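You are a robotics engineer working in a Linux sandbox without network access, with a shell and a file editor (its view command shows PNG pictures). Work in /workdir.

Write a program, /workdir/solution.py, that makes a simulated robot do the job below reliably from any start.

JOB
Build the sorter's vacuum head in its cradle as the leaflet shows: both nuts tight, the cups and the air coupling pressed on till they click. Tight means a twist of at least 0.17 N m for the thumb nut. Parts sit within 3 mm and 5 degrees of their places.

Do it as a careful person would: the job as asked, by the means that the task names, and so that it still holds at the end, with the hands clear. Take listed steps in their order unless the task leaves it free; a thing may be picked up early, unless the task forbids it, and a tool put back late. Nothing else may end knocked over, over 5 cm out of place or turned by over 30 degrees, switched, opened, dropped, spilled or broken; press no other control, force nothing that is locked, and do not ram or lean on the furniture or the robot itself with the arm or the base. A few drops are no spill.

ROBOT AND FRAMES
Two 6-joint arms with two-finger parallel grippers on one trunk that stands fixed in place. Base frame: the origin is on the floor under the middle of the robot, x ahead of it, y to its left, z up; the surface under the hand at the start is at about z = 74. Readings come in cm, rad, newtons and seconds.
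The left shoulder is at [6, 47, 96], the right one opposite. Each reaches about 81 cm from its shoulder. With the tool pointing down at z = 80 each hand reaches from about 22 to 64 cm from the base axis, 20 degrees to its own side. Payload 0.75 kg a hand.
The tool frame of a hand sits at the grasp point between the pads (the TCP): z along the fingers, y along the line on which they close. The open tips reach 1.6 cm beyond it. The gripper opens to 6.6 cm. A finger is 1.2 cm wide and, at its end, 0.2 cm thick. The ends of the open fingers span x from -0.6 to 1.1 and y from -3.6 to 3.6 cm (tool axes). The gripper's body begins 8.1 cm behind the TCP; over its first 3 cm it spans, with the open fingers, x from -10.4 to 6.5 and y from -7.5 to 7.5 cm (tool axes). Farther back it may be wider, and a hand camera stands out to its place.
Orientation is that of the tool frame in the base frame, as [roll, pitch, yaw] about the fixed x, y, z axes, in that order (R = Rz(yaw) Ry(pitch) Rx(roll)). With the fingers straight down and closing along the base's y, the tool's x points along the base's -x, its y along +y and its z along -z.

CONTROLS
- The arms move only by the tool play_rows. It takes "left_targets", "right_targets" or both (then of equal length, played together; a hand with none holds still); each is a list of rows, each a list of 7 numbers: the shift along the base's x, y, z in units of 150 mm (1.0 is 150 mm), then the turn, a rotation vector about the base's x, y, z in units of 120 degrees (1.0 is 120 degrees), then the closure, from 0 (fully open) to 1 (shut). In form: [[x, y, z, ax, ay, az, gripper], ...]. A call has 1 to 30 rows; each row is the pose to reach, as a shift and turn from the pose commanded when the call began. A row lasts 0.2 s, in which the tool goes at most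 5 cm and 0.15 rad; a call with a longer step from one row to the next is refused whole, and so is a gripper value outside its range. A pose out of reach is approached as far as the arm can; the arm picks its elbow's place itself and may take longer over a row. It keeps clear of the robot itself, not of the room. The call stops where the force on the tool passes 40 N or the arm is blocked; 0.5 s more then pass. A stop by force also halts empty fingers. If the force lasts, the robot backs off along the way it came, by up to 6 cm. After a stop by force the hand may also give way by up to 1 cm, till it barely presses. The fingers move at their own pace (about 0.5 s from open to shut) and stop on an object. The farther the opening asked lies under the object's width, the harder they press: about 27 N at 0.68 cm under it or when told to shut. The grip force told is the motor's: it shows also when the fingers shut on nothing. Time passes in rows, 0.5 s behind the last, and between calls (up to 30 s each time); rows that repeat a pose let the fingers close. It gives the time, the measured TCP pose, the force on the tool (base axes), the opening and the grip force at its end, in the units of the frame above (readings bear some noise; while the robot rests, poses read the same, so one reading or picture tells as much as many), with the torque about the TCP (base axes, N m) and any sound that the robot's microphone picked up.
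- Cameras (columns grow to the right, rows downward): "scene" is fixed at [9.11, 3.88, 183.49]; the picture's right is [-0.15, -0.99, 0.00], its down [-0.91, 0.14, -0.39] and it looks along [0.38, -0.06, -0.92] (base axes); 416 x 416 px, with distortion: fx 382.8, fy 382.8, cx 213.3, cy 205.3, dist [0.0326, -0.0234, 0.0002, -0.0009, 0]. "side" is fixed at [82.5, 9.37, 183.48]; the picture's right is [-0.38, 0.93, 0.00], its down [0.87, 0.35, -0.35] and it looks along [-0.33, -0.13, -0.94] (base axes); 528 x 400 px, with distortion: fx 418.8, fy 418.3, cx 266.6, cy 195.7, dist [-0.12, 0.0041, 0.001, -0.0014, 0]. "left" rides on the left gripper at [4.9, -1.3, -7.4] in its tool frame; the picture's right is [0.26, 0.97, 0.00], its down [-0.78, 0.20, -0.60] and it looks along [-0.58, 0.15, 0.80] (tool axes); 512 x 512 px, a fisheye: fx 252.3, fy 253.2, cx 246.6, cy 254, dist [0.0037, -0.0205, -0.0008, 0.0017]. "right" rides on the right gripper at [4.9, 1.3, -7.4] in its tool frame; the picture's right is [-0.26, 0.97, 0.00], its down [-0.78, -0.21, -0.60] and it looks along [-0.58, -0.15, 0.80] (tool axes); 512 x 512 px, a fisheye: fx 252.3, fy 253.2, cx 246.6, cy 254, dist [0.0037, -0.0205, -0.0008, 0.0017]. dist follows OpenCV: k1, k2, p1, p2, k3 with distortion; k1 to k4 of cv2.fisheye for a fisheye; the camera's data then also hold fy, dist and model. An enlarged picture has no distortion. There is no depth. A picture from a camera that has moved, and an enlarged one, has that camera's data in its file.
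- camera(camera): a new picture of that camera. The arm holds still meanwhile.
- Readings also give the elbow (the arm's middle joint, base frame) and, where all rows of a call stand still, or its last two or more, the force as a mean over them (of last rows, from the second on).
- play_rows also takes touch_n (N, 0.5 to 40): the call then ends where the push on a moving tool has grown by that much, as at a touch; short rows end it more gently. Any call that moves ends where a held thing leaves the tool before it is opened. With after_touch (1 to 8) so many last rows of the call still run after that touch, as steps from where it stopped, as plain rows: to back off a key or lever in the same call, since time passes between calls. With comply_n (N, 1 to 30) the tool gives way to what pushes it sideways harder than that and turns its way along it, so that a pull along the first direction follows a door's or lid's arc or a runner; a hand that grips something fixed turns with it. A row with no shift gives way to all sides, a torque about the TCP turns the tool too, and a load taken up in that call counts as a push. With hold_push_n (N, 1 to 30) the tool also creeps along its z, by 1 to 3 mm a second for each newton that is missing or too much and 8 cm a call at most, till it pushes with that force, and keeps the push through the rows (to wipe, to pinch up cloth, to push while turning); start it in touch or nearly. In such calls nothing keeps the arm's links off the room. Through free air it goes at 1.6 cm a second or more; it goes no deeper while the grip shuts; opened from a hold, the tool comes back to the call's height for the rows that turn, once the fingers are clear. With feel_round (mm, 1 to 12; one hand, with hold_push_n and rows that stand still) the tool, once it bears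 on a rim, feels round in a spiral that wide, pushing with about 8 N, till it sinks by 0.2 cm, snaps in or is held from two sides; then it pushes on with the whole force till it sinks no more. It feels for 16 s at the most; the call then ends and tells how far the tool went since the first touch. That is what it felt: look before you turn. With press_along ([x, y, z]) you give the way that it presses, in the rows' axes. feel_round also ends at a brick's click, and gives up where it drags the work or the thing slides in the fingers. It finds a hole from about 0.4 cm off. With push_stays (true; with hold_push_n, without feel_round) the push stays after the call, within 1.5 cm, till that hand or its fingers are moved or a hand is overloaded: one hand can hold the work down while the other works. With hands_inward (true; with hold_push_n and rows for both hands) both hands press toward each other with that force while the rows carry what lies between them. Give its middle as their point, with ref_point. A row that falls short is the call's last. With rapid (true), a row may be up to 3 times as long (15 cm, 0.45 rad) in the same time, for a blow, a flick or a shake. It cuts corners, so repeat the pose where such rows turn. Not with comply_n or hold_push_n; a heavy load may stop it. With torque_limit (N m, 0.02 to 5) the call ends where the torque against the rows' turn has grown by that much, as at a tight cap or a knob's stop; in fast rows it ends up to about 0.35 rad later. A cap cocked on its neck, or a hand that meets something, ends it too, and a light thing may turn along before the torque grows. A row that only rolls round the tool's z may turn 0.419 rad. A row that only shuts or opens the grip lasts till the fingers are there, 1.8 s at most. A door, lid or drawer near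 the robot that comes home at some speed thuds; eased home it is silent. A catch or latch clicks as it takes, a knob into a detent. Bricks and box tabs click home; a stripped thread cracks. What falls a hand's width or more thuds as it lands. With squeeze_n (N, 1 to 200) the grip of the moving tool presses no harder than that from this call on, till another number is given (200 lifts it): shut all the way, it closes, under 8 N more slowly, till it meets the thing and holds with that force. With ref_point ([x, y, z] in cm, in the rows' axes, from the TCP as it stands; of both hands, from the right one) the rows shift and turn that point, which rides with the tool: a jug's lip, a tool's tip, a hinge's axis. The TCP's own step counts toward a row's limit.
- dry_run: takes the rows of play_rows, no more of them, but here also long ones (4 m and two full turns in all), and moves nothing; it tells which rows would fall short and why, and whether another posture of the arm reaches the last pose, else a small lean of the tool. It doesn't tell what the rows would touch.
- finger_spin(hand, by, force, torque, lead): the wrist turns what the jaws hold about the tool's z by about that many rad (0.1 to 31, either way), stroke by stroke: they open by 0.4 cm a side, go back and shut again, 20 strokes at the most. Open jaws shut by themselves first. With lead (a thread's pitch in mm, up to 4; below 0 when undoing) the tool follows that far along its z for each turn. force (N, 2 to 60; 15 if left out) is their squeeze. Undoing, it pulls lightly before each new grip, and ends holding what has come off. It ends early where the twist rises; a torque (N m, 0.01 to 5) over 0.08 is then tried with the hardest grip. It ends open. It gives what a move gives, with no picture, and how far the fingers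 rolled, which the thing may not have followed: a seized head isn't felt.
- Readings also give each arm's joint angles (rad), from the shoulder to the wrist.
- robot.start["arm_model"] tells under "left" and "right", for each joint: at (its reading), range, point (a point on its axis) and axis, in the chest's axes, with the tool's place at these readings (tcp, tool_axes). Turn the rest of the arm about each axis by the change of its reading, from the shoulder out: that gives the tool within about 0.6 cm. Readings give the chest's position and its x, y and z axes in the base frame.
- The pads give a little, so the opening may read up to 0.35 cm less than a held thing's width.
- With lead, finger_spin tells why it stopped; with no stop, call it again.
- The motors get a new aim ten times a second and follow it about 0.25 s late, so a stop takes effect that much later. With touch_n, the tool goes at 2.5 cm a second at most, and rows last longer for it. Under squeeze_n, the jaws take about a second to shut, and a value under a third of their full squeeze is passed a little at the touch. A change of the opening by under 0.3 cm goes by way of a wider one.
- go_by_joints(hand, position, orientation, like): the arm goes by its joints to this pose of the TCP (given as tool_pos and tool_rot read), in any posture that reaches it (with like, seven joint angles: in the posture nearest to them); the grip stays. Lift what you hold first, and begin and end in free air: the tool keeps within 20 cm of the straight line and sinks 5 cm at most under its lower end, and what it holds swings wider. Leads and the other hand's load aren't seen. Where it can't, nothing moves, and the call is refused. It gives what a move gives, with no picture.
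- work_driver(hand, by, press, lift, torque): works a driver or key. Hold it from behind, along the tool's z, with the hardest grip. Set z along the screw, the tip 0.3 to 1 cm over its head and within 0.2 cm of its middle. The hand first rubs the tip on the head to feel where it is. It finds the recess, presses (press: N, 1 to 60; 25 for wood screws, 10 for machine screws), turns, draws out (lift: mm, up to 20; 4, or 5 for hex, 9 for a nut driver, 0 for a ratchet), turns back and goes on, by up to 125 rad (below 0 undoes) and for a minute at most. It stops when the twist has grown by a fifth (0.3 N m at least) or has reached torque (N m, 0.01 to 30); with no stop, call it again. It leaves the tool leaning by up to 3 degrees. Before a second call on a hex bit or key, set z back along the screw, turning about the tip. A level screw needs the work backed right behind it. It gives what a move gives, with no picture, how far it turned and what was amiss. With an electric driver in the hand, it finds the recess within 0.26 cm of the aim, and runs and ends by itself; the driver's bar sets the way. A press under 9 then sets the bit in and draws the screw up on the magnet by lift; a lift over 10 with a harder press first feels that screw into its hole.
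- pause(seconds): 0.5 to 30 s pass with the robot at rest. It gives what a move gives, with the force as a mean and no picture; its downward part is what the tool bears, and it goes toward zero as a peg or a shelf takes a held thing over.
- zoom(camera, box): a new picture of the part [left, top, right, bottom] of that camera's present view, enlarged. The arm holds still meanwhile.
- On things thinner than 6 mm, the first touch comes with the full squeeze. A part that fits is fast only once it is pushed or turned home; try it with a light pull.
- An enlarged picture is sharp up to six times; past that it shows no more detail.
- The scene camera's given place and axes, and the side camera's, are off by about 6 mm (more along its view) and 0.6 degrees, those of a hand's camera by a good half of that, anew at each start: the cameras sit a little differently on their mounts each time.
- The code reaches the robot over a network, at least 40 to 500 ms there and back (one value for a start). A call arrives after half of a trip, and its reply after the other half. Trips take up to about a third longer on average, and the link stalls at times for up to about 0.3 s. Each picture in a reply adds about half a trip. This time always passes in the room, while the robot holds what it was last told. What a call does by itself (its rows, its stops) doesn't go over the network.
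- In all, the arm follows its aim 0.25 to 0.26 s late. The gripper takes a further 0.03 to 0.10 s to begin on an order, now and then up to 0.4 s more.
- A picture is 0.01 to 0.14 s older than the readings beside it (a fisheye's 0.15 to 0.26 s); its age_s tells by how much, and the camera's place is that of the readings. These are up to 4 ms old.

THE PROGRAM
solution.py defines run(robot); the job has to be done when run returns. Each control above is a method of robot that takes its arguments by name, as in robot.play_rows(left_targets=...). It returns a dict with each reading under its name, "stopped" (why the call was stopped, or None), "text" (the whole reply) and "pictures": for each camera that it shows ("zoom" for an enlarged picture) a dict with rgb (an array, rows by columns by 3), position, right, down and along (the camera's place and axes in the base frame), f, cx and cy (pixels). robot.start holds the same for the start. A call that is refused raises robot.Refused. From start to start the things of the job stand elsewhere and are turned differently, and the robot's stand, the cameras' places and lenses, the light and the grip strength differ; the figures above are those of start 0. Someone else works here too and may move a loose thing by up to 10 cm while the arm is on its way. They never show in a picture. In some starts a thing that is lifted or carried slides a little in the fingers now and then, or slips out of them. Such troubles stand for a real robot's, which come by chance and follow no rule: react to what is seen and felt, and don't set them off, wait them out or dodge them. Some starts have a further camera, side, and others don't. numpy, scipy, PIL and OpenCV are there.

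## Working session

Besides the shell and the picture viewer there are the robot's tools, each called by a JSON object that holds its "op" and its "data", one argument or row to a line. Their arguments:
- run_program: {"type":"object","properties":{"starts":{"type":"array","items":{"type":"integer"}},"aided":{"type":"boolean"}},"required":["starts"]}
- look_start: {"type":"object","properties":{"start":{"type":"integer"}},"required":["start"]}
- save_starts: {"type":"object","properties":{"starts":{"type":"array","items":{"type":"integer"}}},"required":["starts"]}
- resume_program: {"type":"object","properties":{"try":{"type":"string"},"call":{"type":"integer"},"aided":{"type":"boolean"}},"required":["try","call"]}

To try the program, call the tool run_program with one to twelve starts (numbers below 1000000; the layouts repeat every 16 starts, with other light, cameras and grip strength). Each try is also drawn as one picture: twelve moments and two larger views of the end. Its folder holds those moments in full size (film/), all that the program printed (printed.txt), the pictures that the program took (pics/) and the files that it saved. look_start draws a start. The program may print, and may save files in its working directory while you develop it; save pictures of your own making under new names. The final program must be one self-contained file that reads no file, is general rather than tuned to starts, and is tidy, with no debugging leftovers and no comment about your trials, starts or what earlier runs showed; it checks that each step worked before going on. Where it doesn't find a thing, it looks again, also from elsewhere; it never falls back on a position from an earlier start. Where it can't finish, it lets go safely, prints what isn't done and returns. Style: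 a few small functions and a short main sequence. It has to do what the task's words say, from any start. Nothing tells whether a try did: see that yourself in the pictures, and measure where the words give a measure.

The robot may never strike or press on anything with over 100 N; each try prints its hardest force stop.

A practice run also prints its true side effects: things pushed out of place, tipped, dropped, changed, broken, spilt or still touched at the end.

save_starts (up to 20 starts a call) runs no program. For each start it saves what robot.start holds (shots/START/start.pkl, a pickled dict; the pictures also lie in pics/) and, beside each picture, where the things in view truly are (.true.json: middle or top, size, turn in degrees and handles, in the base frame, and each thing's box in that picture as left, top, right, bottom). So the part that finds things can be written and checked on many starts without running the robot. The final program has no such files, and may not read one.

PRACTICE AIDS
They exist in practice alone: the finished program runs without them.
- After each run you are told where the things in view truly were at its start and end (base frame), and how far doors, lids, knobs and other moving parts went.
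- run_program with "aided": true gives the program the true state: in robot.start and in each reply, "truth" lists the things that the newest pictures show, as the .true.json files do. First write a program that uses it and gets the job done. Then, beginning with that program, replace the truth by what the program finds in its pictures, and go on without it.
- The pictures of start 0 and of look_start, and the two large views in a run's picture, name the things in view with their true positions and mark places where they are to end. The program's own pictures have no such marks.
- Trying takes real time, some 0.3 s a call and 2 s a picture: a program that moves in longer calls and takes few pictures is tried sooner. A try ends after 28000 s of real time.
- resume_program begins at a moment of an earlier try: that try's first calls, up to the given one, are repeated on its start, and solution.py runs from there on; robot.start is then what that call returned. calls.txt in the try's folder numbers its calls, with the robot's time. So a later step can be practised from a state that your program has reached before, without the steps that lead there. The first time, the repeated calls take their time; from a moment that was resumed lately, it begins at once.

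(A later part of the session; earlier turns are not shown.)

View /workdir/pics/a.png

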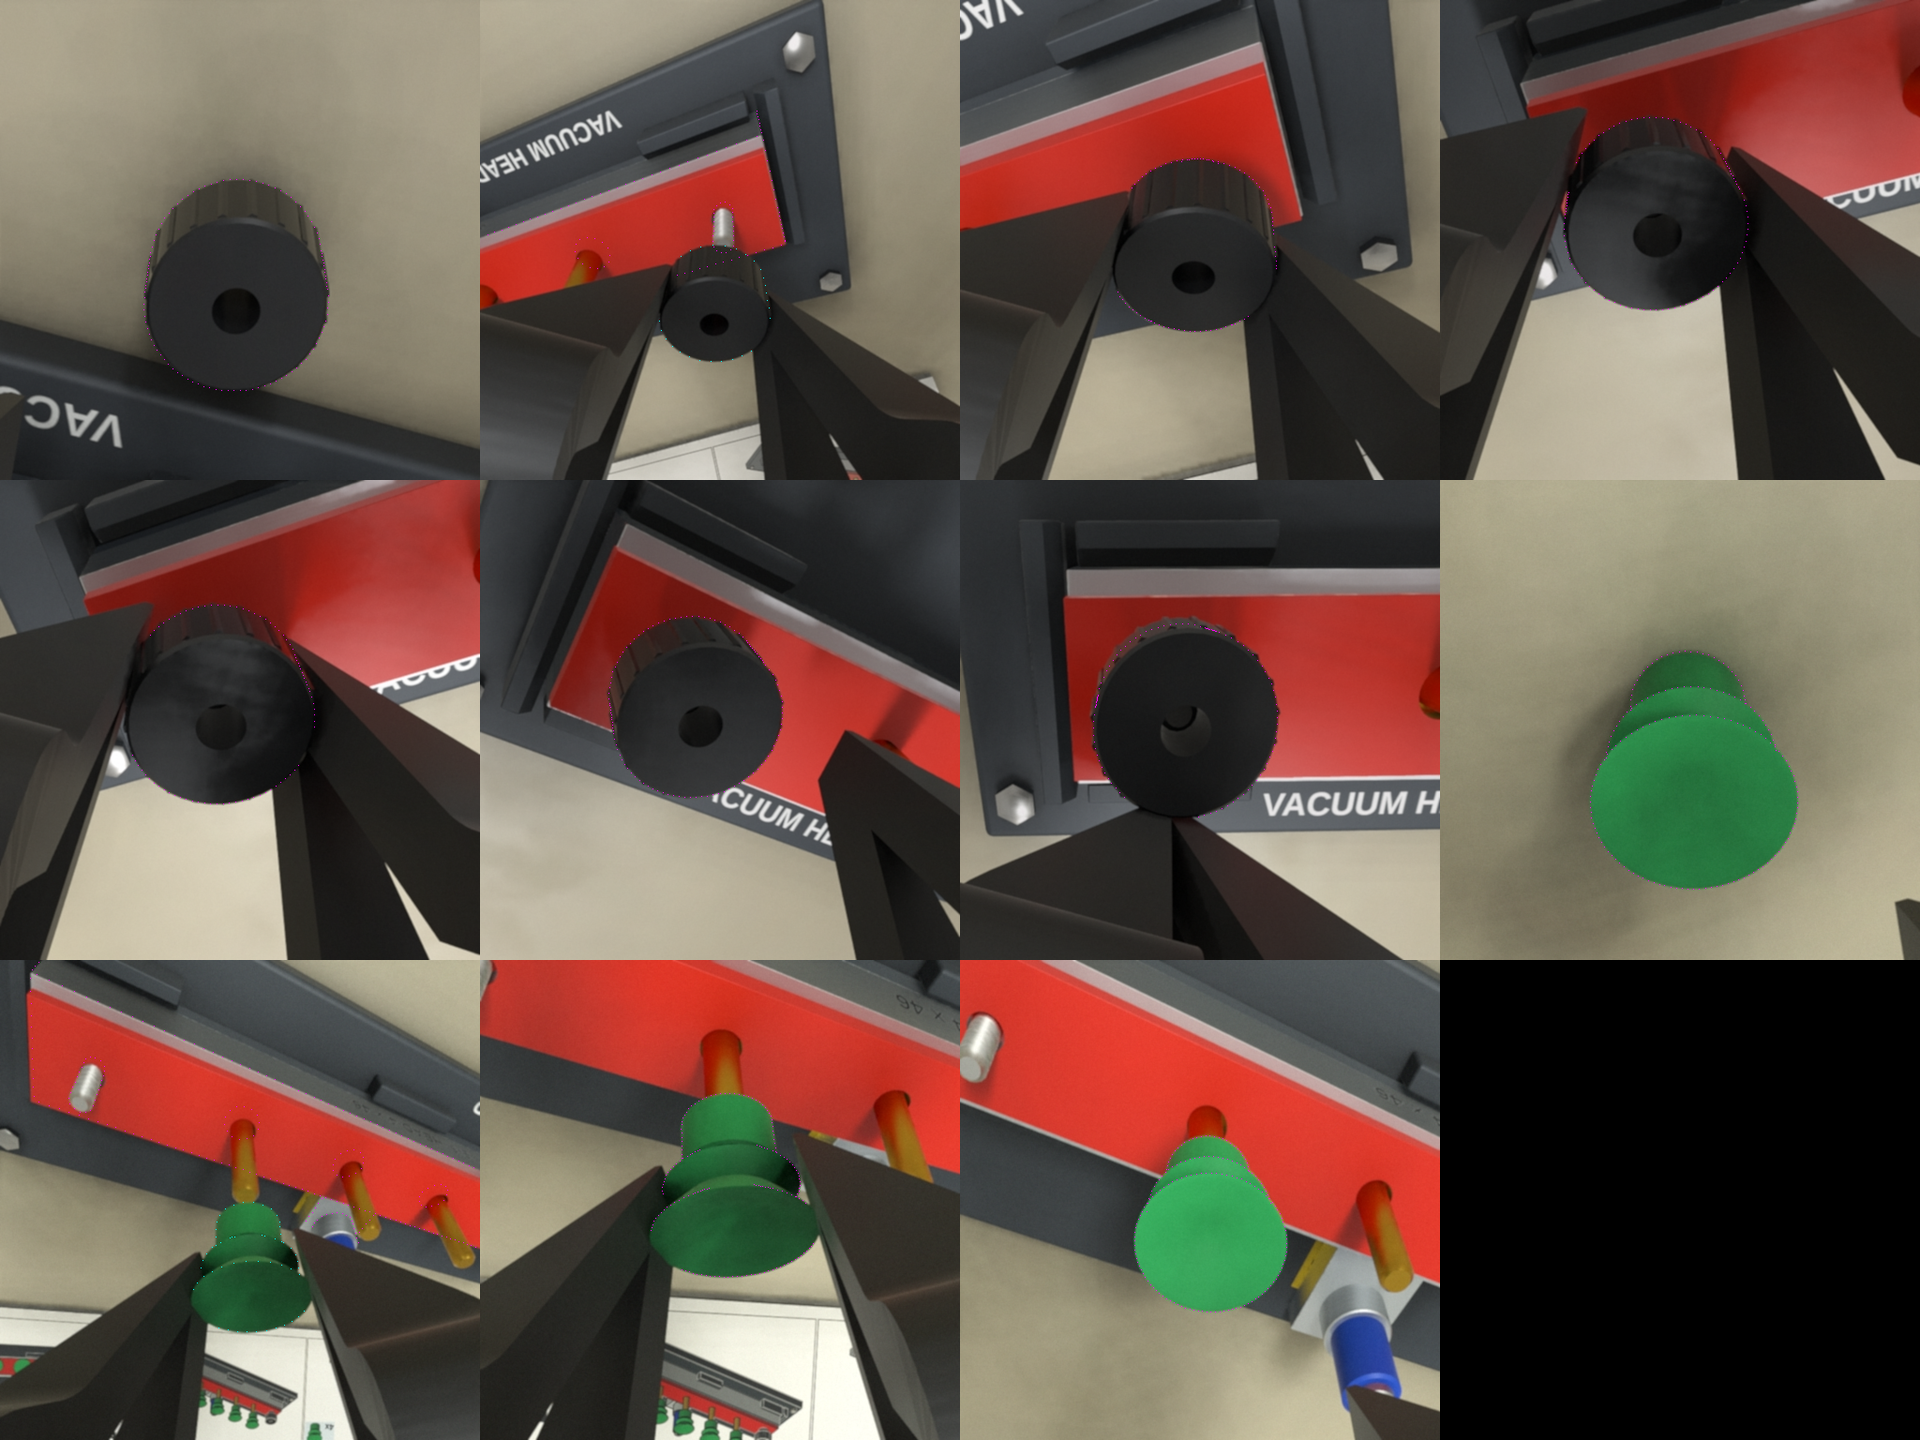

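```bash
cd /workdir && ls && cat build.sh && cat kin.py && cat vis.py
```

```text
__pycache__
arm.py
bot.py
build.sh
c1.py
c2.py
cal.pkl
dbg.py
dev.py
e1.py
e2.py
e3.py
e4.py
g1.py
g2.py
g3.py
g4.py
g5.py
g6.py
g7.py
g8.py
job0.py
kin.py
kin_old.py
lay.py
lay.txt
lib0.py
m1.py
mont.py
pics
runs
shots
solution.py
start0
t1.py
t2.py
t3.py
t4.py
t5.py
t6.py
things.py
vis.py
vis_old.py
x1.py
x2.py
x3.py
x4.py
x5.py
x6.py
#!/bin/bash
# build.sh files... : kin vis things arm + given files -> solution.py
cd /workdir; cat kin.py vis.py things.py arm.py "$@" > solution.py; python -m py_compile solution.py && wc -l solution.py
import collections
import itertools

import cv2
import numpy as np
from numpy.linalg import inv, norm
from scipy import ndimage
from scipy.optimize import least_squares
from scipy.spatial import ConvexHull
from scipy.spatial.transform import Rotation


# ---------------------------------------------------------------- frames and kinematics (cm, rad)

UP = np.array([0., 0., 1.])
SIDE = {'left': 1, 'right': -1}
UPPER, OFFSET, FORE, HAND = 30.0, 5.955, 30.0, 19.975


def unit(v):
    return v / np.maximum(norm(v, axis=-1, keepdims=True), 1e-9)


def turn(v):
    return Rotation.from_rotvec(v).as_matrix()


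def rotvec(R):
    return Rotation.from_matrix(R).as_rotvec()


def ry(a):
    c, s = np.cos(a), np.sin(a)
    return np.array([[c, 0, s], [0, 1, 0], [-s, 0, c]])


def rz(a):
    c, s = np.cos(a), np.sin(a)
    return np.array([[c, -s, 0], [s, c, 0], [0, 0, 1]])


def frame(p=(0, 0, 0), R=np.eye(3)):
    T = np.eye(4)
    T[:3, :3], T[:3, 3] = R, p
    return T


def carry(T, P):
    return np.asarray(P, float) @ T[:3, :3].T + T[:3, 3]


def raised(T, height):
    return frame(height * UP) @ T


def nudged(T, x):
    """T shifted and turned by x, given in its own axes."""
    return T @ frame(x[:3], turn(x[3:]))


def gap(A, B):
    """The nudge that takes frame A to frame B."""
    D = inv(A) @ B
    return np.r_[D[:3, 3], rotvec(D[:3, :3])]


def lean(heading, tilt, roll=0):
    """Tool axes pointing down and leaning towards a heading (degrees); roll 0 has the camera underneath."""
    return rz(np.radians(heading)) @ ry(np.pi - np.radians(tilt)) @ rz(np.radians(roll))


def shoulder(hand):
    return np.array([6.0, 47.0 * SIDE[hand], 96.0])


def heading(hand, point):
    x, y = (point - shoulder(hand))[:2]
    return np.degrees(np.arctan2(y, x))


def fk(hand, q):
    upper = rz(q[0]) @ ry(q[1])
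    fore = upper @ ry(q[2])
    axes = fore @ rz(q[3]) @ ry(q[4]) @ rz(q[5])
    return frame(shoulder(hand) + upper @ [OFFSET, 0, UPPER] + FORE * fore[:, 2] + HAND * axes[:, 2], axes)


def ik(hand, T):
    wrist = T[:3, 3] - T[:3, 2] * HAND - shoulder(hand)
    upper, kink = np.hypot(UPPER, OFFSET), np.arctan2(OFFSET, UPPER)
    bend = np.arccos(np.clip((wrist @ wrist - upper ** 2 - FORE ** 2) / (2 * upper * FORE), -1, 1))
    pitch = np.arctan2(norm(wrist[:2]), wrist[2]) - np.arctan2(FORE * np.sin(bend), upper + FORE * np.cos(bend))
    swing = np.arctan2(wrist[1], wrist[0])
    M = (rz(swing) @ ry(pitch + bend)).T @ T[:3, :3]
    return np.array([swing, pitch - kink, bend + kink,
                     np.arctan2(M[1, 2], M[0, 2]), np.arccos(np.clip(M[2, 2], -1, 1)), np.arctan2(M[2, 1], -M[2, 0])])


def tool(hand, reading):
    return frame(reading[hand + '_tool_pos'], Rotation.from_euler('xyz', reading[hand + '_tool_rot']).as_matrix())


# ---------------------------------------------------------------- pictures and outline models

class View:
    """A picture and its lens. Points are given in the camera's frame."""

    def __init__(self, picture):
        self.lens = picture
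        self.rgb = cv2.GaussianBlur(picture['rgb'].astype(np.float32), (0, 0), 0.8)
        axes = np.column_stack([picture['right'], picture['down'], picture['along']])
        self.pose = frame(picture['position'], turn(rotvec(axes)))
        self.focal = np.array([picture['f'], picture.get('fy', picture['f'])])
        self.centre = np.array([picture['cx'], picture['cy']])
        self.size = np.array(self.rgb.shape[1::-1])

    def pixels(self, X):
        k = self.lens.get('dist')
        if self.lens.get('model') == 'fisheye':
            r = np.maximum(np.hypot(X[..., 0], X[..., 1]), 1e-9)
            t = np.arctan2(r, X[..., 2])
            bent = np.minimum(t, 1.2)
            xy = X[..., :2] * (t * np.polyval([*k[::-1], 1], bent ** 2) / r)[..., None]
        else:
            xy = X[..., :2] / np.maximum(X[..., 2:], 1e-3)
            if k is not None:
                x, y = xy[..., 0], xy[..., 1]
                r2 = np.minimum(x * x + y * y, 2.5)
                skew = [2 * k[2] * x * y + k[3] * (r2 + 2 * x * x), k[2] * (r2 + 2 * y * y) + 2 * k[3] * x * y]
                xy = xy * np.polyval([k[4], k[1], k[0], 1], r2)[..., None] + np.stack(skew, -1)
        return xy * self.focal + self.centre

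    def shows(self, uv, margin=2):
        inside = np.all((uv > margin) & (uv < self.size - 1 - margin), axis=-1)
        if self.lens.get('model') == 'fisheye':
            inside &= norm(uv - self.centre, axis=-1) < 1.04 * self.focal[0] - margin
        return inside

    def colours(self, uv):
        uv = np.clip(uv, -5, 5000).astype(np.float32)
        return cv2.remap(self.rgb, uv[..., 0], uv[..., 1], cv2.INTER_LINEAR, borderMode=cv2.BORDER_REPLICATE)


# How a thing's colour stands out from what is behind it; ANY is a change of any kind.
ANY, DARK, RED, GREEN, BLUE, YELLOW, PALE = np.array([
    [0, 0, 0], [-.5, -.5, -.5], [.8, -.4, -.4], [-.7, .9, -.2], [-.5, -.3, .8], [.4, .4, -.8], [.1, .3, .9]])


def along_line(a, b, normal, step):
    n = max(2, int(norm(b - a) / step))
    P = a + np.outer((np.arange(n) + .5) / n, b - a)
    return np.hstack([P, np.tile(np.r_[unit(b - a), normal], (n, 1))])


class Hull:
    """A convex body. Its outline is rows of point, tangent and outward direction."""

    def __init__(self, corners, hue=None, rounded=0.0, above=-np.inf, creases=False):
        hull = ConvexHull(np.array(corners, float))
        self.faces, self.hue, self.rounded, self.creases, self.edges = hull.equations, hue, rounded, creases, []
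        for i, neighbours in enumerate(hull.neighbors):
            for k, j in enumerate(neighbours):
                a, b = hull.points[np.delete(hull.simplices[i], k)]
                normals = self.faces[[i, j], :3]
                if i < j and normals[0] @ normals[1] < 0.999 and max(a[2], b[2]) > above:
                    self.edges.append((a, b, normals))

    def hides(self, P, eye):
        depth = 0.6 * self.rounded - 0.01 - self.faces[:, 3] - P @ self.faces[:, :3].T
        rate = (eye - P) @ self.faces[:, :3].T + 1e-9
        enter = np.where(rate < 0, depth / rate, 0).max(axis=1)
        leave = np.where(rate > 0, depth / rate, 1).min(axis=1)
        return np.maximum(enter, 0) < np.minimum(leave, 1)

    def distance(self, P):
        return np.max(P @ self.faces[:, :3].T + self.faces[:, 3], axis=1) - self.rounded

    def outline(self, eye, step):
        rows = [np.zeros((0, 9))]
        for a, b, normals in self.edges:
            facing = normals @ (eye - a) > 0
            if facing[0] != facing[1] or (self.creases and facing.all()):
                out = unit(np.cross(b - a, eye - a))
                out *= np.sign(out @ (normals[normals[:, 2].argmin()] if facing.all() else normals.sum(axis=0)))
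                rows.append(along_line(a + self.rounded * out, b + self.rounded * out, out, step))
        return np.vstack(rows)


def box(low, high, hue=None, rounded=0.0, **style):
    ends = zip(np.add(low, rounded), np.subtract(high, rounded))
    return Hull(list(itertools.product(*ends)), hue, rounded, **style)


class Disc:
    """The rim of a hole in a level face."""

    def __init__(self, at, radius, hue):
        self.at, self.radius, self.hue = np.array(at, float), radius, hue

    def hides(self, P, eye):
        return np.zeros(len(P), bool)

    def distance(self, P):
        return np.full(len(P), np.inf)

    def outline(self, eye, step):
        n = max(12, int(7 * self.radius / step))
        a = np.arange(n) * 2 * np.pi / n
        out = np.column_stack([np.cos(a), np.sin(a), 0 * a])
        return np.hstack([self.at + self.radius * out, np.cross([0, 0, 1], out), out])


class Lathe:
    """A turned body about z, from its (radius, height) points, bottom to top."""

    def __init__(self, profile, hue=None, at=(0, 0, 0)):
        self.profile, self.hue, self.at = np.array(profile, float), hue, np.array(at, float)

    def hides(self, P, eye):
        (r, z), way = self.profile.T, unit(eye - P)
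        middle = self.at + [0, 0, z.mean()]
        nearest, size = np.sum((middle - P) * way, axis=1), np.hypot(r.max(), np.ptp(z))
        near = norm(P + nearest[:, None] * way - middle, axis=1) < size
        t = nearest[near, None] + np.linspace(-size, size, 70)
        X = (P[near] - self.at)[:, None] + t[..., None] * way[near, None]
        radius = np.interp(X[..., 2], z + 1e-6 * np.arange(len(z)), r, left=0, right=0)
        near[near] = np.any((np.hypot(X[..., 0], X[..., 1]) < radius - 0.015) & (t > 0.05), axis=1)
        return near

    def distance(self, P):
        (r, z), (x, y, height) = self.profile.T, (P - self.at).T
        return np.maximum(np.hypot(x, y) - r.max(), np.maximum(height - z[-1], z[0] - height))

    def outline(self, eye, step):
        eye, up, rows = eye - self.at, np.array([0, 0, 1.]), []
        points = np.vstack([[0, self.profile[0, 1]], self.profile, [0, self.profile[-1, 1]]])
        normals = unit(np.diff(points, axis=0)[:, ::-1] * [1, -1])
        for (r0, z0), (r1, z1), (nr, nz) in zip(points, points[1:], normals):
            cosine = (nr * r0 + nz * (z0 - eye[2])) / (nr * np.hypot(eye[0], eye[1]) + 1e-9)
            for sign in (1, -1) if abs(cosine) < 1 else ():
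                out = rz(np.arctan2(eye[1], eye[0]) + sign * np.arccos(cosine))[:, 0]
                rows.append(along_line(r0 * out + z0 * up, r1 * out + z1 * up, nr * out + nz * up, step))
        for (r, z), below, above in zip(self.profile, normals, normals[1:]):
            ring = Disc((0, 0, z), r, None).outline(eye, step)
            sides = [n[0] * ring[:, 6:] + n[1] * up for n in (below, above)]
            facing = [np.sum(side * (eye - ring[:, :3]), axis=1) > 0 for side in sides]
            ring[:, 6:] = unit(sides[0] + sides[1])
            if below[0] * above[1] > below[1] * above[0]:
                rows.append(ring[facing[0] != facing[1]])
        return np.vstack(rows) + np.r_[self.at, np.zeros(6)]


def visible_edges(solids, pose, step, screens=()):
    """Outline points of the solids that a camera sees; pose and screens are in its frame."""
    eye = inv(pose)[:3, 3]
    parts = [(solid.outline(eye, step), solid.hue, i) for i, solid in enumerate(solids) if solid.hue is not None]
    rows = np.vstack([np.hstack([e, np.tile(np.r_[hue, i], (len(e), 1))]) for e, hue, i in parts])
    for others, place in [(solids, pose), *screens]:
        there = inv(place) @ pose
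        for solid in others:
            rows = rows[~solid.hides(carry(there, rows[:, :3]), carry(there, eye))]
    return rows


def match_edges(view, pose, rows, reach):
    """For each outline point in view: the image normal, the edge found along it, and its contrast."""
    uv, ahead, outside = (view.pixels(carry(pose, rows[:, :3] + 0.01 * d)) for d in (0, rows[:, 3:6], rows[:, 6:9]))
    normal = unit((ahead - uv)[:, ::-1] * [1, -1])
    normal *= np.sign(np.sum(normal * (outside - uv), axis=1))[:, None]
    keep = view.shows(uv, 3)
    uv, normal, rows = uv[keep], normal[keep], rows[keep]
    if not len(rows):
        return rows, normal, uv, np.zeros(0)
    offsets = np.arange(-np.ceil(reach) - 2, np.ceil(reach) + 2.1, 0.5)
    profile = view.colours(uv[:, None] + normal[:, None] * offsets[:, None])
    drop, offsets = profile[:, :-4] - profile[:, 4:], offsets[2:-2]
    hue = rows[:, None, 9:12]
    contrast = np.where(np.any(hue, axis=2), np.sum(drop * hue, axis=2), norm(drop, axis=2))
    peaks = (contrast[:, 1:-1] >= contrast[:, :-2]) & (contrast[:, 1:-1] > contrast[:, 2:])
    merit = np.sqrt(np.maximum(contrast[:, 1:-1], 0)) * peaks * np.exp(-0.7 * (offsets[1:-1] / reach) ** 2)
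    best, every = merit.argmax(axis=1) + 1, np.arange(len(rows))
    before, peak, after = (contrast[every, best + d] for d in (-1, 0, 1))
    shift = offsets[best] + 0.25 * np.clip((after - before) / np.maximum(2 * peak - before - after, 1e-6), -1, 1)
    return rows, normal, uv + normal * shift[:, None], peak * (merit.max(axis=1) > 0)


def fit_pose(views, solids, guess, spread, reaches, screens=(), step=0.25, start=None):
    """Fit a thing's pose in the camera's frame to its edges.

    spread: how far the guess may be off along and about the thing's axes; reaches: search widths in degrees.
    Gives the pose, the share of the outline that fits, and the information matrix."""
    pose, prior = guess if start is None else start, np.diag(1 / np.square(spread))
    for reach in reaches:
        rows = visible_edges(solids, pose, step, screens)
        widths = [max(1.5, np.radians(reach) * view.focal[0]) for view in views]
        matches = [match_edges(view, pose, rows, width) for view, width in zip(views, widths)]
        if not sum(len(m[0]) for m in matches):
            return guess, 0.0, prior
        width = np.concatenate([np.full(len(m[0]), w) for m, w in zip(matches, widths)])
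        trust = np.clip((np.concatenate([m[3] for m in matches]) - 3) / 12, 0, 1)

        def misfit(T):
            return np.concatenate([np.sum(n * (view.pixels(carry(T, r[:, :3])) - uv), axis=1)
                                   for view, (r, n, uv, _) in zip(views, matches)])

        error = misfit(pose)
        J = np.column_stack([(misfit(nudged(pose, d)) - error) * 1e4 for d in np.eye(6) * 1e-4])
        x, off = np.zeros(6), gap(guess, pose)
        for tight in (1.0, 0.6, 0.4, 0.3, 0.3):
            scale = np.maximum(tight * width, 0.8)
            weight = trust / (1 + ((error + J @ x) / scale) ** 2) ** 2 / scale ** 2 * min(1, 60 / len(error))
            information = J.T @ (J * weight[:, None]) + prior
            x = -np.linalg.solve(information, J.T @ (weight * error) + prior @ off)
        pose = nudged(pose, x)
    share = np.mean((np.abs(error + J @ x) < np.maximum(0.3 * width, 1.0)) * (trust > 0.2))
    return pose, share, information
```

```bash
cd /workdir && cat things.py && cat arm.py
```

```text
# ---------------------------------------------------------------- the things, each in its own frame
# z runs up from a thing's underside; long things lie along x, with the air lug towards y.

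TABLE = 74.0
HOLES, STUDS, PORT = (-6.9, -2.3, 2.3, 6.9), (-11.8, 11.8), 4.4
PLATE, BLOCK_TOP = 1.16, 2.6

CRADLE = [box((-16, -3.96, 0), (16, 6.5, PLATE), DARK, 0.15),
          box((-1.83, 3.04, PLATE), (1.83, 5.07, PLATE + 0.01), YELLOW),
          *[box((x - half, y - across, PLATE), (x + half, y + across, PLATE + 1.42)) for x, y, half, across in (
              (0, -2.25, 1.9, 0.35), (-13.97, 0, 0.33, 2.6), (13.97, 0, 0.33, 2.6),
              *((x, y, 1.8, 0.35) for x in (-11.5, 11.5) for y in (-2.25, 2.25)))]]
BLOCK = [box((-13.5, -1.8, 0), (13.5, 1.8, BLOCK_TOP), ANY, above=0.1, creases=True),
         box((-1.56, 1.8, 0), (1.56, 5.8, 1.2), ANY, above=0.1, creases=True),
         Lathe([(1.09, 1.2), (1.09, 2.55), (1.04, BLOCK_TOP)], ANY, (0, PORT, 0)),
         *[Disc((x, 0, BLOCK_TOP), 0.625, DARK) for x in HOLES],
         *[Lathe([(0.3, BLOCK_TOP), (0.3, 4.7), (0.2, 4.8)], ANY, (x, 0, 0)) for x in STUDS]]
KEEPER = [box((-13.5, -1.5, 0), (13.5, 1.5, 0.5), RED),
          *[Disc((x, 0, 0.5), 0.46, -RED) for x in HOLES], *[Disc((x, 0, 0.5), 0.36, -RED) for x in STUDS]]
RACK = [box((-12, -1.47, 0), (12, 1.47, 2.0), DARK)]
COUPLING = [Lathe([(0.32, 0), (0.4, 0.08), (0.4, 1.25)], ANY), Lathe([(0.9, 1.25), (0.9, 3.88), (0.8, 3.98)], BLUE),
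            Lathe([(0.656, 3.98), (0.656, 4.3)], ANY)]
STEM = [Lathe([(0.55, 0), (0.6, 0.05), (0.6, 1.75), (0.38, 1.75), (0.38, 5.68), (0.28, 5.8)], ANY)]
NUT = [Lathe([(0.7, 0), (0.7, 0.9), (1.27, 0.9), (1.27, 2.15), (1.22, 2.2)], DARK)]
CUP = [Lathe([(0.905, 0), (0.905, 1.2), (1.26, 1.59), (0.85, 2.07), (1.46, 2.6)], GREEN)]


def fingers(width):
    """The visible ends of the fingers, in the tool frame."""
    corners = [(x, y, 1.61) for x in (-0.15, 0.84) for y in (0, 0.17)]
    corners += [(1.33, 0.34, -1.75), (-1.37, 0.34, -1.75), (1.51, 1.67, -1.75), (-1.37, 1.67, -1.75)]
    return [Hull(np.add(corners, [0, width / 2, 0]) * [1, side, 1], DARK, above=-1) for side in (1, -1)]


def whole_fingers(width):
    """All of the fingers that can hide something from the hand's camera."""
    blade = [(x, y, 1.75) for x in (-0.25, 0.94) for y in (-0.08, 0.25)]
    blade += [(1.9, 0.4, -4.2), (-2.9, 0.5, -5.5), (2.1, 2.7, -4.2), (-2.9, 3.2, -5.5)]
    root = [(x, y, z) for y in (0.3, 3.2)
            for x, z in ((1.7, -3.2), (2.9, -4.0), (3.2, -5.2), (2.6, -9), (-2.9, -9), (-2.9, -5))]
    return [Hull(np.add(part, [0, width / 2, 0]) * [1, side, 1]) for side in (1, -1) for part in (blade, root)]


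def hand_points(width):
    """Points all over the hand, in the tool frame: the fingers, the body and the cameras on it."""
    def sheet(a, b, c, d, count):
        u, v = (t.reshape(-1, 1) for t in np.meshgrid(np.linspace(0, 1, count[0]), np.linspace(0, 1, count[1])))
        return (1 - v) * ((1 - u) * a + u * b) + v * ((1 - u) * c + u * d)

    finger = np.vstack([sheet((-0.15, 0, 1.61), (0.84, 0, 1.61), (-2.9, 0.5, -5.5), (2.1, 0.5, -5.5), (5, 15)),
                        sheet((-0.15, 0.17, 1.61), (0.84, 0.17, 1.61), (-2.9, 3.2, -5.5), (2.1, 3.2, -5.5), (5, 15)),
                        sheet((2.9, 0.3, -4), (2.9, 3.2, -4), (3.2, 0.3, -5.3), (3.2, 3.2, -5.3), (4, 2))]) + [0, width / 2, 0]
    return np.vstack([finger, finger * [1, -1, 1],
                      sheet((-3, -7.5, -8.1), (-3, 7.5, -8.1), (3, -7.5, -8.1), (3, 7.5, -8.1), (12, 5)),
                      sheet((4, -2.6, -6.8), (4, 2.6, -6.8), (6.6, -2.6, -8.3), (6.6, 2.6, -8.3), (5, 4)),
                      sheet((-10.4, -2.1, -9.4), (-10.4, 2.1, -9.4), (-6.2, -2.1, -11.3), (-6.2, 2.1, -11.3), (4, 4))])


PINCH = np.array([0.33, 0, 1.05])

Kind = collections.namedtuple('Kind', 'name solids width pinch')
KINDS = {kind.name: kind for kind in (
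    Kind('cradle', CRADLE, 0, 0), Kind('rack', RACK, 0, 0), Kind('block', BLOCK, 3.6, 2.2), Kind('keeper', KEEPER, 3.0, 0.3),
    Kind('coupling', COUPLING, 1.8, 2.8), Kind('stem', STEM, 0.76, 3.8), Kind('nut', NUT, 2.5, 1.65), Kind('cup', CUP, 2.9, 1.8))}


class Thing:
    def __init__(self, name, pose):
        self.name, self.solids, self.width, self.pinch = KINDS[name]
        self.pose = pose

    @property
    def at(self):
        return self.pose[:3, 3]


def clearance(points, things):
    """The smallest distance from the points to any of the things."""
    near = [thing for thing in things if norm(points - thing.at, axis=1).min() < 20]
    return min([9, *(solid.distance(P).min() for thing in near for P in [carry(inv(thing.pose), points)] for solid in thing.solids)])


def gripped(at, R):
    """The tool pose with the middle of the pads at a point."""
    return frame(at, R) @ frame(-PINCH)


# ---------------------------------------------------------------- the arms

SLACK = 0.024


class Trouble(Exception):
    """A step did not work."""


def reachable(hand, pose, offsets=0.0, spare=0.0):
    """Whether the joints keep clear of their limits and of the wrist's dead point."""
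    q = ik(hand, pose) - offsets
    return q[1] < 1.2 - spare and q[2] > 0.42 and abs(q[3]) < 2.0 and 0.25 < q[4] < 2.1 and abs(q[5]) < 2.97


def spaced(poses, stride, swing):
    """Thin a dense path out to rows that start and end gently."""
    steps = [max(norm(g[:3]) / stride, norm(g[3:]) / swing) for g in map(gap, poses, poses[1:])]
    way = np.r_[0, np.cumsum(steps)]
    count = int(way[-1]) + 2
    pace = np.minimum(np.minimum(np.arange(count) + 1, count - np.arange(count)) / 2, 1)
    return [poses[i] for i in np.minimum(np.searchsorted(way, way[-1] * np.cumsum(pace) / pace.sum()), len(steps))]


def line(start, goal, count=100):
    x = gap(start, goal)
    return [nudged(start, t * x) for t in np.linspace(0, 1, count + 1)]


class Arm:
    """An arm and its camera. Poses are true ones: the readings corrected by the joints' offsets."""

    def __init__(self, robot, hand):
        self.robot, self.hand, self.reading = robot, hand, robot.start
        self.offsets, self.closure, self.rising = np.zeros(6), 0.0, False
        self.lens = View(robot.start['pictures'][hand])
        self.mount = self.told_mount = inv(tool(hand, robot.start)) @ self.lens.pose

    @property
    def angles(self):
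        return ik(self.hand, tool(self.hand, self.reading)) + self.offsets

    @property
    def pose(self):
        return fk(self.hand, self.angles)

    @property
    def width(self):
        return self.reading[self.hand + '_width']

    @property
    def force(self):
        return np.array(self.reading[self.hand + '_wrist_force'])

    def reaches(self, pose, spare=0.0):
        return reachable(self.hand, pose, self.offsets, spare)

    def rows(self, poses):
        """Rows from the pose now read. Where the shoulder reverses, they first take up its friction."""
        here, rows = tool(self.hand, self.reading), []
        was_rising, last = self.rising, self.angles[1]
        for pose in poses:
            q = ik(self.hand, pose)
            if abs(q[1] - last) > 0.005:
                self.rising, last = bool(q[1] < last), q[1]
            slack = [0, SLACK * (was_rising - self.rising), 0, 0, 0, 0]
            aim = fk(self.hand, q - self.offsets + slack) @ inv(fk(self.hand, q)) @ pose
            swing = rotvec(aim[:3, :3] @ here[:3, :3].T)
            rows.append([*(aim[:3, 3] - here[:3, 3]) / 15, *swing / np.radians(120), self.closure])
        return np.array(rows).tolist()

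    def play(self, poses, **options):
        for first in range(0, len(poses), 20):
            targets = {self.hand + '_targets': self.rows(poses[first:first + 20])}
            self.reading = self.robot.play_rows(**targets, **options)
            if self.reading['stopped']:
                break
        return self.reading

    def slide(self, *goals, stride=2.0, **options):
        """Move along straight lines."""
        path = [pose for a, b in zip((self.pose, *goals), goals) for pose in line(a, b)]
        return self.play(spaced(path, stride, 0.115), **options)

    def swing(self, *postures):
        """Move by the joints."""
        path = [fk(self.hand, q) for a, b in zip((self.angles, *postures), postures) for q in np.linspace(a, b, 150)]
        return self.play(spaced(path, 3.0, 0.115))

    def travel(self, goal):
        """Go to a pose by way of a raised and drawn-in posture."""
        start, end = self.angles, ik(self.hand, goal)
        self.swing(*(np.r_[q[0], 0.45, 1.45, q[3:]] for q in (start, end)), end - [0, 0.03, 0, 0, 0, 0])
        self.slide(goal)

    def settle(self, goal, within=0.1):
        for _ in range(5):
            off = gap(self.pose, goal)
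            if norm(off[:3]) < within and norm(off[3:]) < 0.01 + within / 20:
                break
            self.slide(goal)

    def lower(self, goal, push=8.0):
        """Come down to a pose from above, in ever shorter steps; gives the height left where something is met."""
        for _ in range(10):
            height = self.pose[2, 3] - goal[2, 3]
            if height < 0.12 or self.force[2] > push:
                break
            self.slide(raised(goal, 0.4 * height if height > 0.8 else 0), stride=1.5)
        return self.pose[2, 3] - goal[2, 3]

    def grip(self, width, **options):
        self.closure = float(np.clip(1 - width / 6.6, 0, 1))
        return self.play([self.pose], **options)

    def look(self, points=None, margin=25):
        """A picture from the hand, enlarged round the given points."""
        if points is None:
            view = View(self.robot.camera(camera=self.hand)['pictures'][self.hand])
        else:
            uv = self.lens.pixels(carry(inv(self.pose @ self.mount), points))
            half = np.clip(np.ptp(uv, axis=0).max() / 2 + margin, 45, 170)
            middle = np.clip((uv.min(axis=0) + uv.max(axis=0)) / 2, half, self.lens.size - half)
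            frame_box = [int(v) for v in (*middle - half, *middle + half)]
            view = View(self.robot.zoom(camera=self.hand, box=frame_box)['pictures']['zoom'])
        view.angles = ik(self.hand, view.pose @ inv(self.told_mount))
        view.pose = fk(self.hand, view.angles + self.offsets) @ self.mount
        view.screens = [(whole_fingers(self.width), inv(self.mount))]
        return view


def locate(view, solids, guess, spread, reaches=(3, 2, 1, 0.6, 0.4, 0.3), screens=(), step=0.15):
    """A thing's place in the room from one picture, and the share of its outline that fits."""
    eye = inv(view.pose)
    screens = [*view.screens, *((others, eye @ place) for others, place in screens)]
    pose, share, _ = fit_pose([view], solids, eye @ guess, spread, reaches, screens, step)
    return view.pose @ pose, share


def find_mount(arm):
    """Where the camera really sits on the hand, from the outline of the fingers."""
    view = arm.look(carry(arm.pose, [(0.3, y, 1) for y in (-3.6, 3.6)]))
    spread = [0.4] * 3 + [0.005] * 3
    pose, share, _ = fit_pose([view], fingers(arm.width), inv(arm.told_mount), spread, [5, 4, 3, 2, 1, 0.5, 0.3], step=0.1)
    arm.mount = inv(pose)
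    return share


def edge_score(view, rows, pose):
    uv, ahead, outside = (view.pixels(carry(pose, rows[:, :3] + 0.01 * d)) for d in (0, rows[:, 3:6], rows[:, 6:9]))
    normal = unit((ahead - uv)[:, ::-1] * [1, -1])
    normal *= np.sign(np.sum(normal * (outside - uv), axis=1))[:, None]
    drop = view.colours((uv - 5 * normal)[None])[0] - view.colours((uv + 5 * normal)[None])[0]
    return np.sum(np.clip(np.sum(drop * rows[:, 9:12], axis=1), -30, 60) * view.shows(uv))


def sight_cradle(arm, cradle):
    """Measure the cradle from the hand, which may still be turned some degrees from where it is read."""
    view = arm.look()
    guess = inv(view.pose) @ cradle
    rows = visible_edges(CRADLE, guess, 0.8, view.screens)
    turns = itertools.product(np.arange(-0.15, 0.16, 0.03), repeat=3)
    guesses = sorted((frame(R=turn(t)) @ guess for t in turns), key=lambda g: -edge_score(view, rows, g))
    fits = [fit_pose([view], CRADLE, g, [3] * 3 + [0.1] * 3, [4, 3, 2, 1.5, 1, 0.6, 0.4], view.screens, 0.4) for g in guesses[:5]]
    pose, share, information = max(fits, key=lambda fit: fit[1])
    weight = np.linalg.cholesky(inv(inv(information) + np.diag(np.repeat([0.05, 0.002], 3) ** 2))).T
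    return (arm, view.angles, pose, weight), share


def fit_offsets(arms, sightings, cradle):
    """Set the joints' offsets that explain all sightings of the cradle, and give its place."""
    spread = np.r_[np.tile([0.03, 0.02, 0.03, 0.06, 0.03, 0.06], 2), 2, 2, 0.03]

    def misfit(x):
        for arm, offsets in zip(arms, x[:12].reshape(2, 6)):
            arm.offsets = offsets.copy()
        place = nudged(cradle, np.r_[x[12:14], 0, 0, 0, x[14]])
        errors = [weight @ gap(seen, inv(fk(arm.hand, q + arm.offsets) @ arm.mount) @ place) for arm, q, seen, weight in sightings]
        return np.concatenate([*errors, x / spread]), place

    return misfit(least_squares(lambda x: misfit(x)[0], np.zeros(15), x_scale=spread, loss='soft_l1', f_scale=2).x)[1]


def aimed(arm, target, distance, turned, tilt, roll):
    """The tool pose that points at a target from a distance."""
    side = SIDE[arm.hand]
    R = lean(heading(arm.hand, target) + turned * side, tilt, roll * side)
    return frame(target - distance * R[:, 2], R)


def calibrate(arms, cradle):
    """Find what each arm's readings are off by, looking at the cradle from several postures."""
    sightings = []
    for arm in arms:
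        for posture in ((20, 0, 40, 0), (13, 35, 38, 0), (13, -35, 38, 0), (13, 20, 32, 160)):
            arm.travel(aimed(arm, carry(cradle, (0, 1, 0)), *posture))
            sighting, share = sight_cradle(arm, cradle)
            if share > 0.8:
                sightings.append(sighting)
        park(arm)
    return fit_offsets(arms, sightings, cradle)


def park(arm):
    arm.swing(np.r_[arm.angles[0], 0.2, 1.6, arm.angles[3:]], np.array([0.15 * SIDE[arm.hand], -0.25, 1.85, 0, 1.5, 0]))
```

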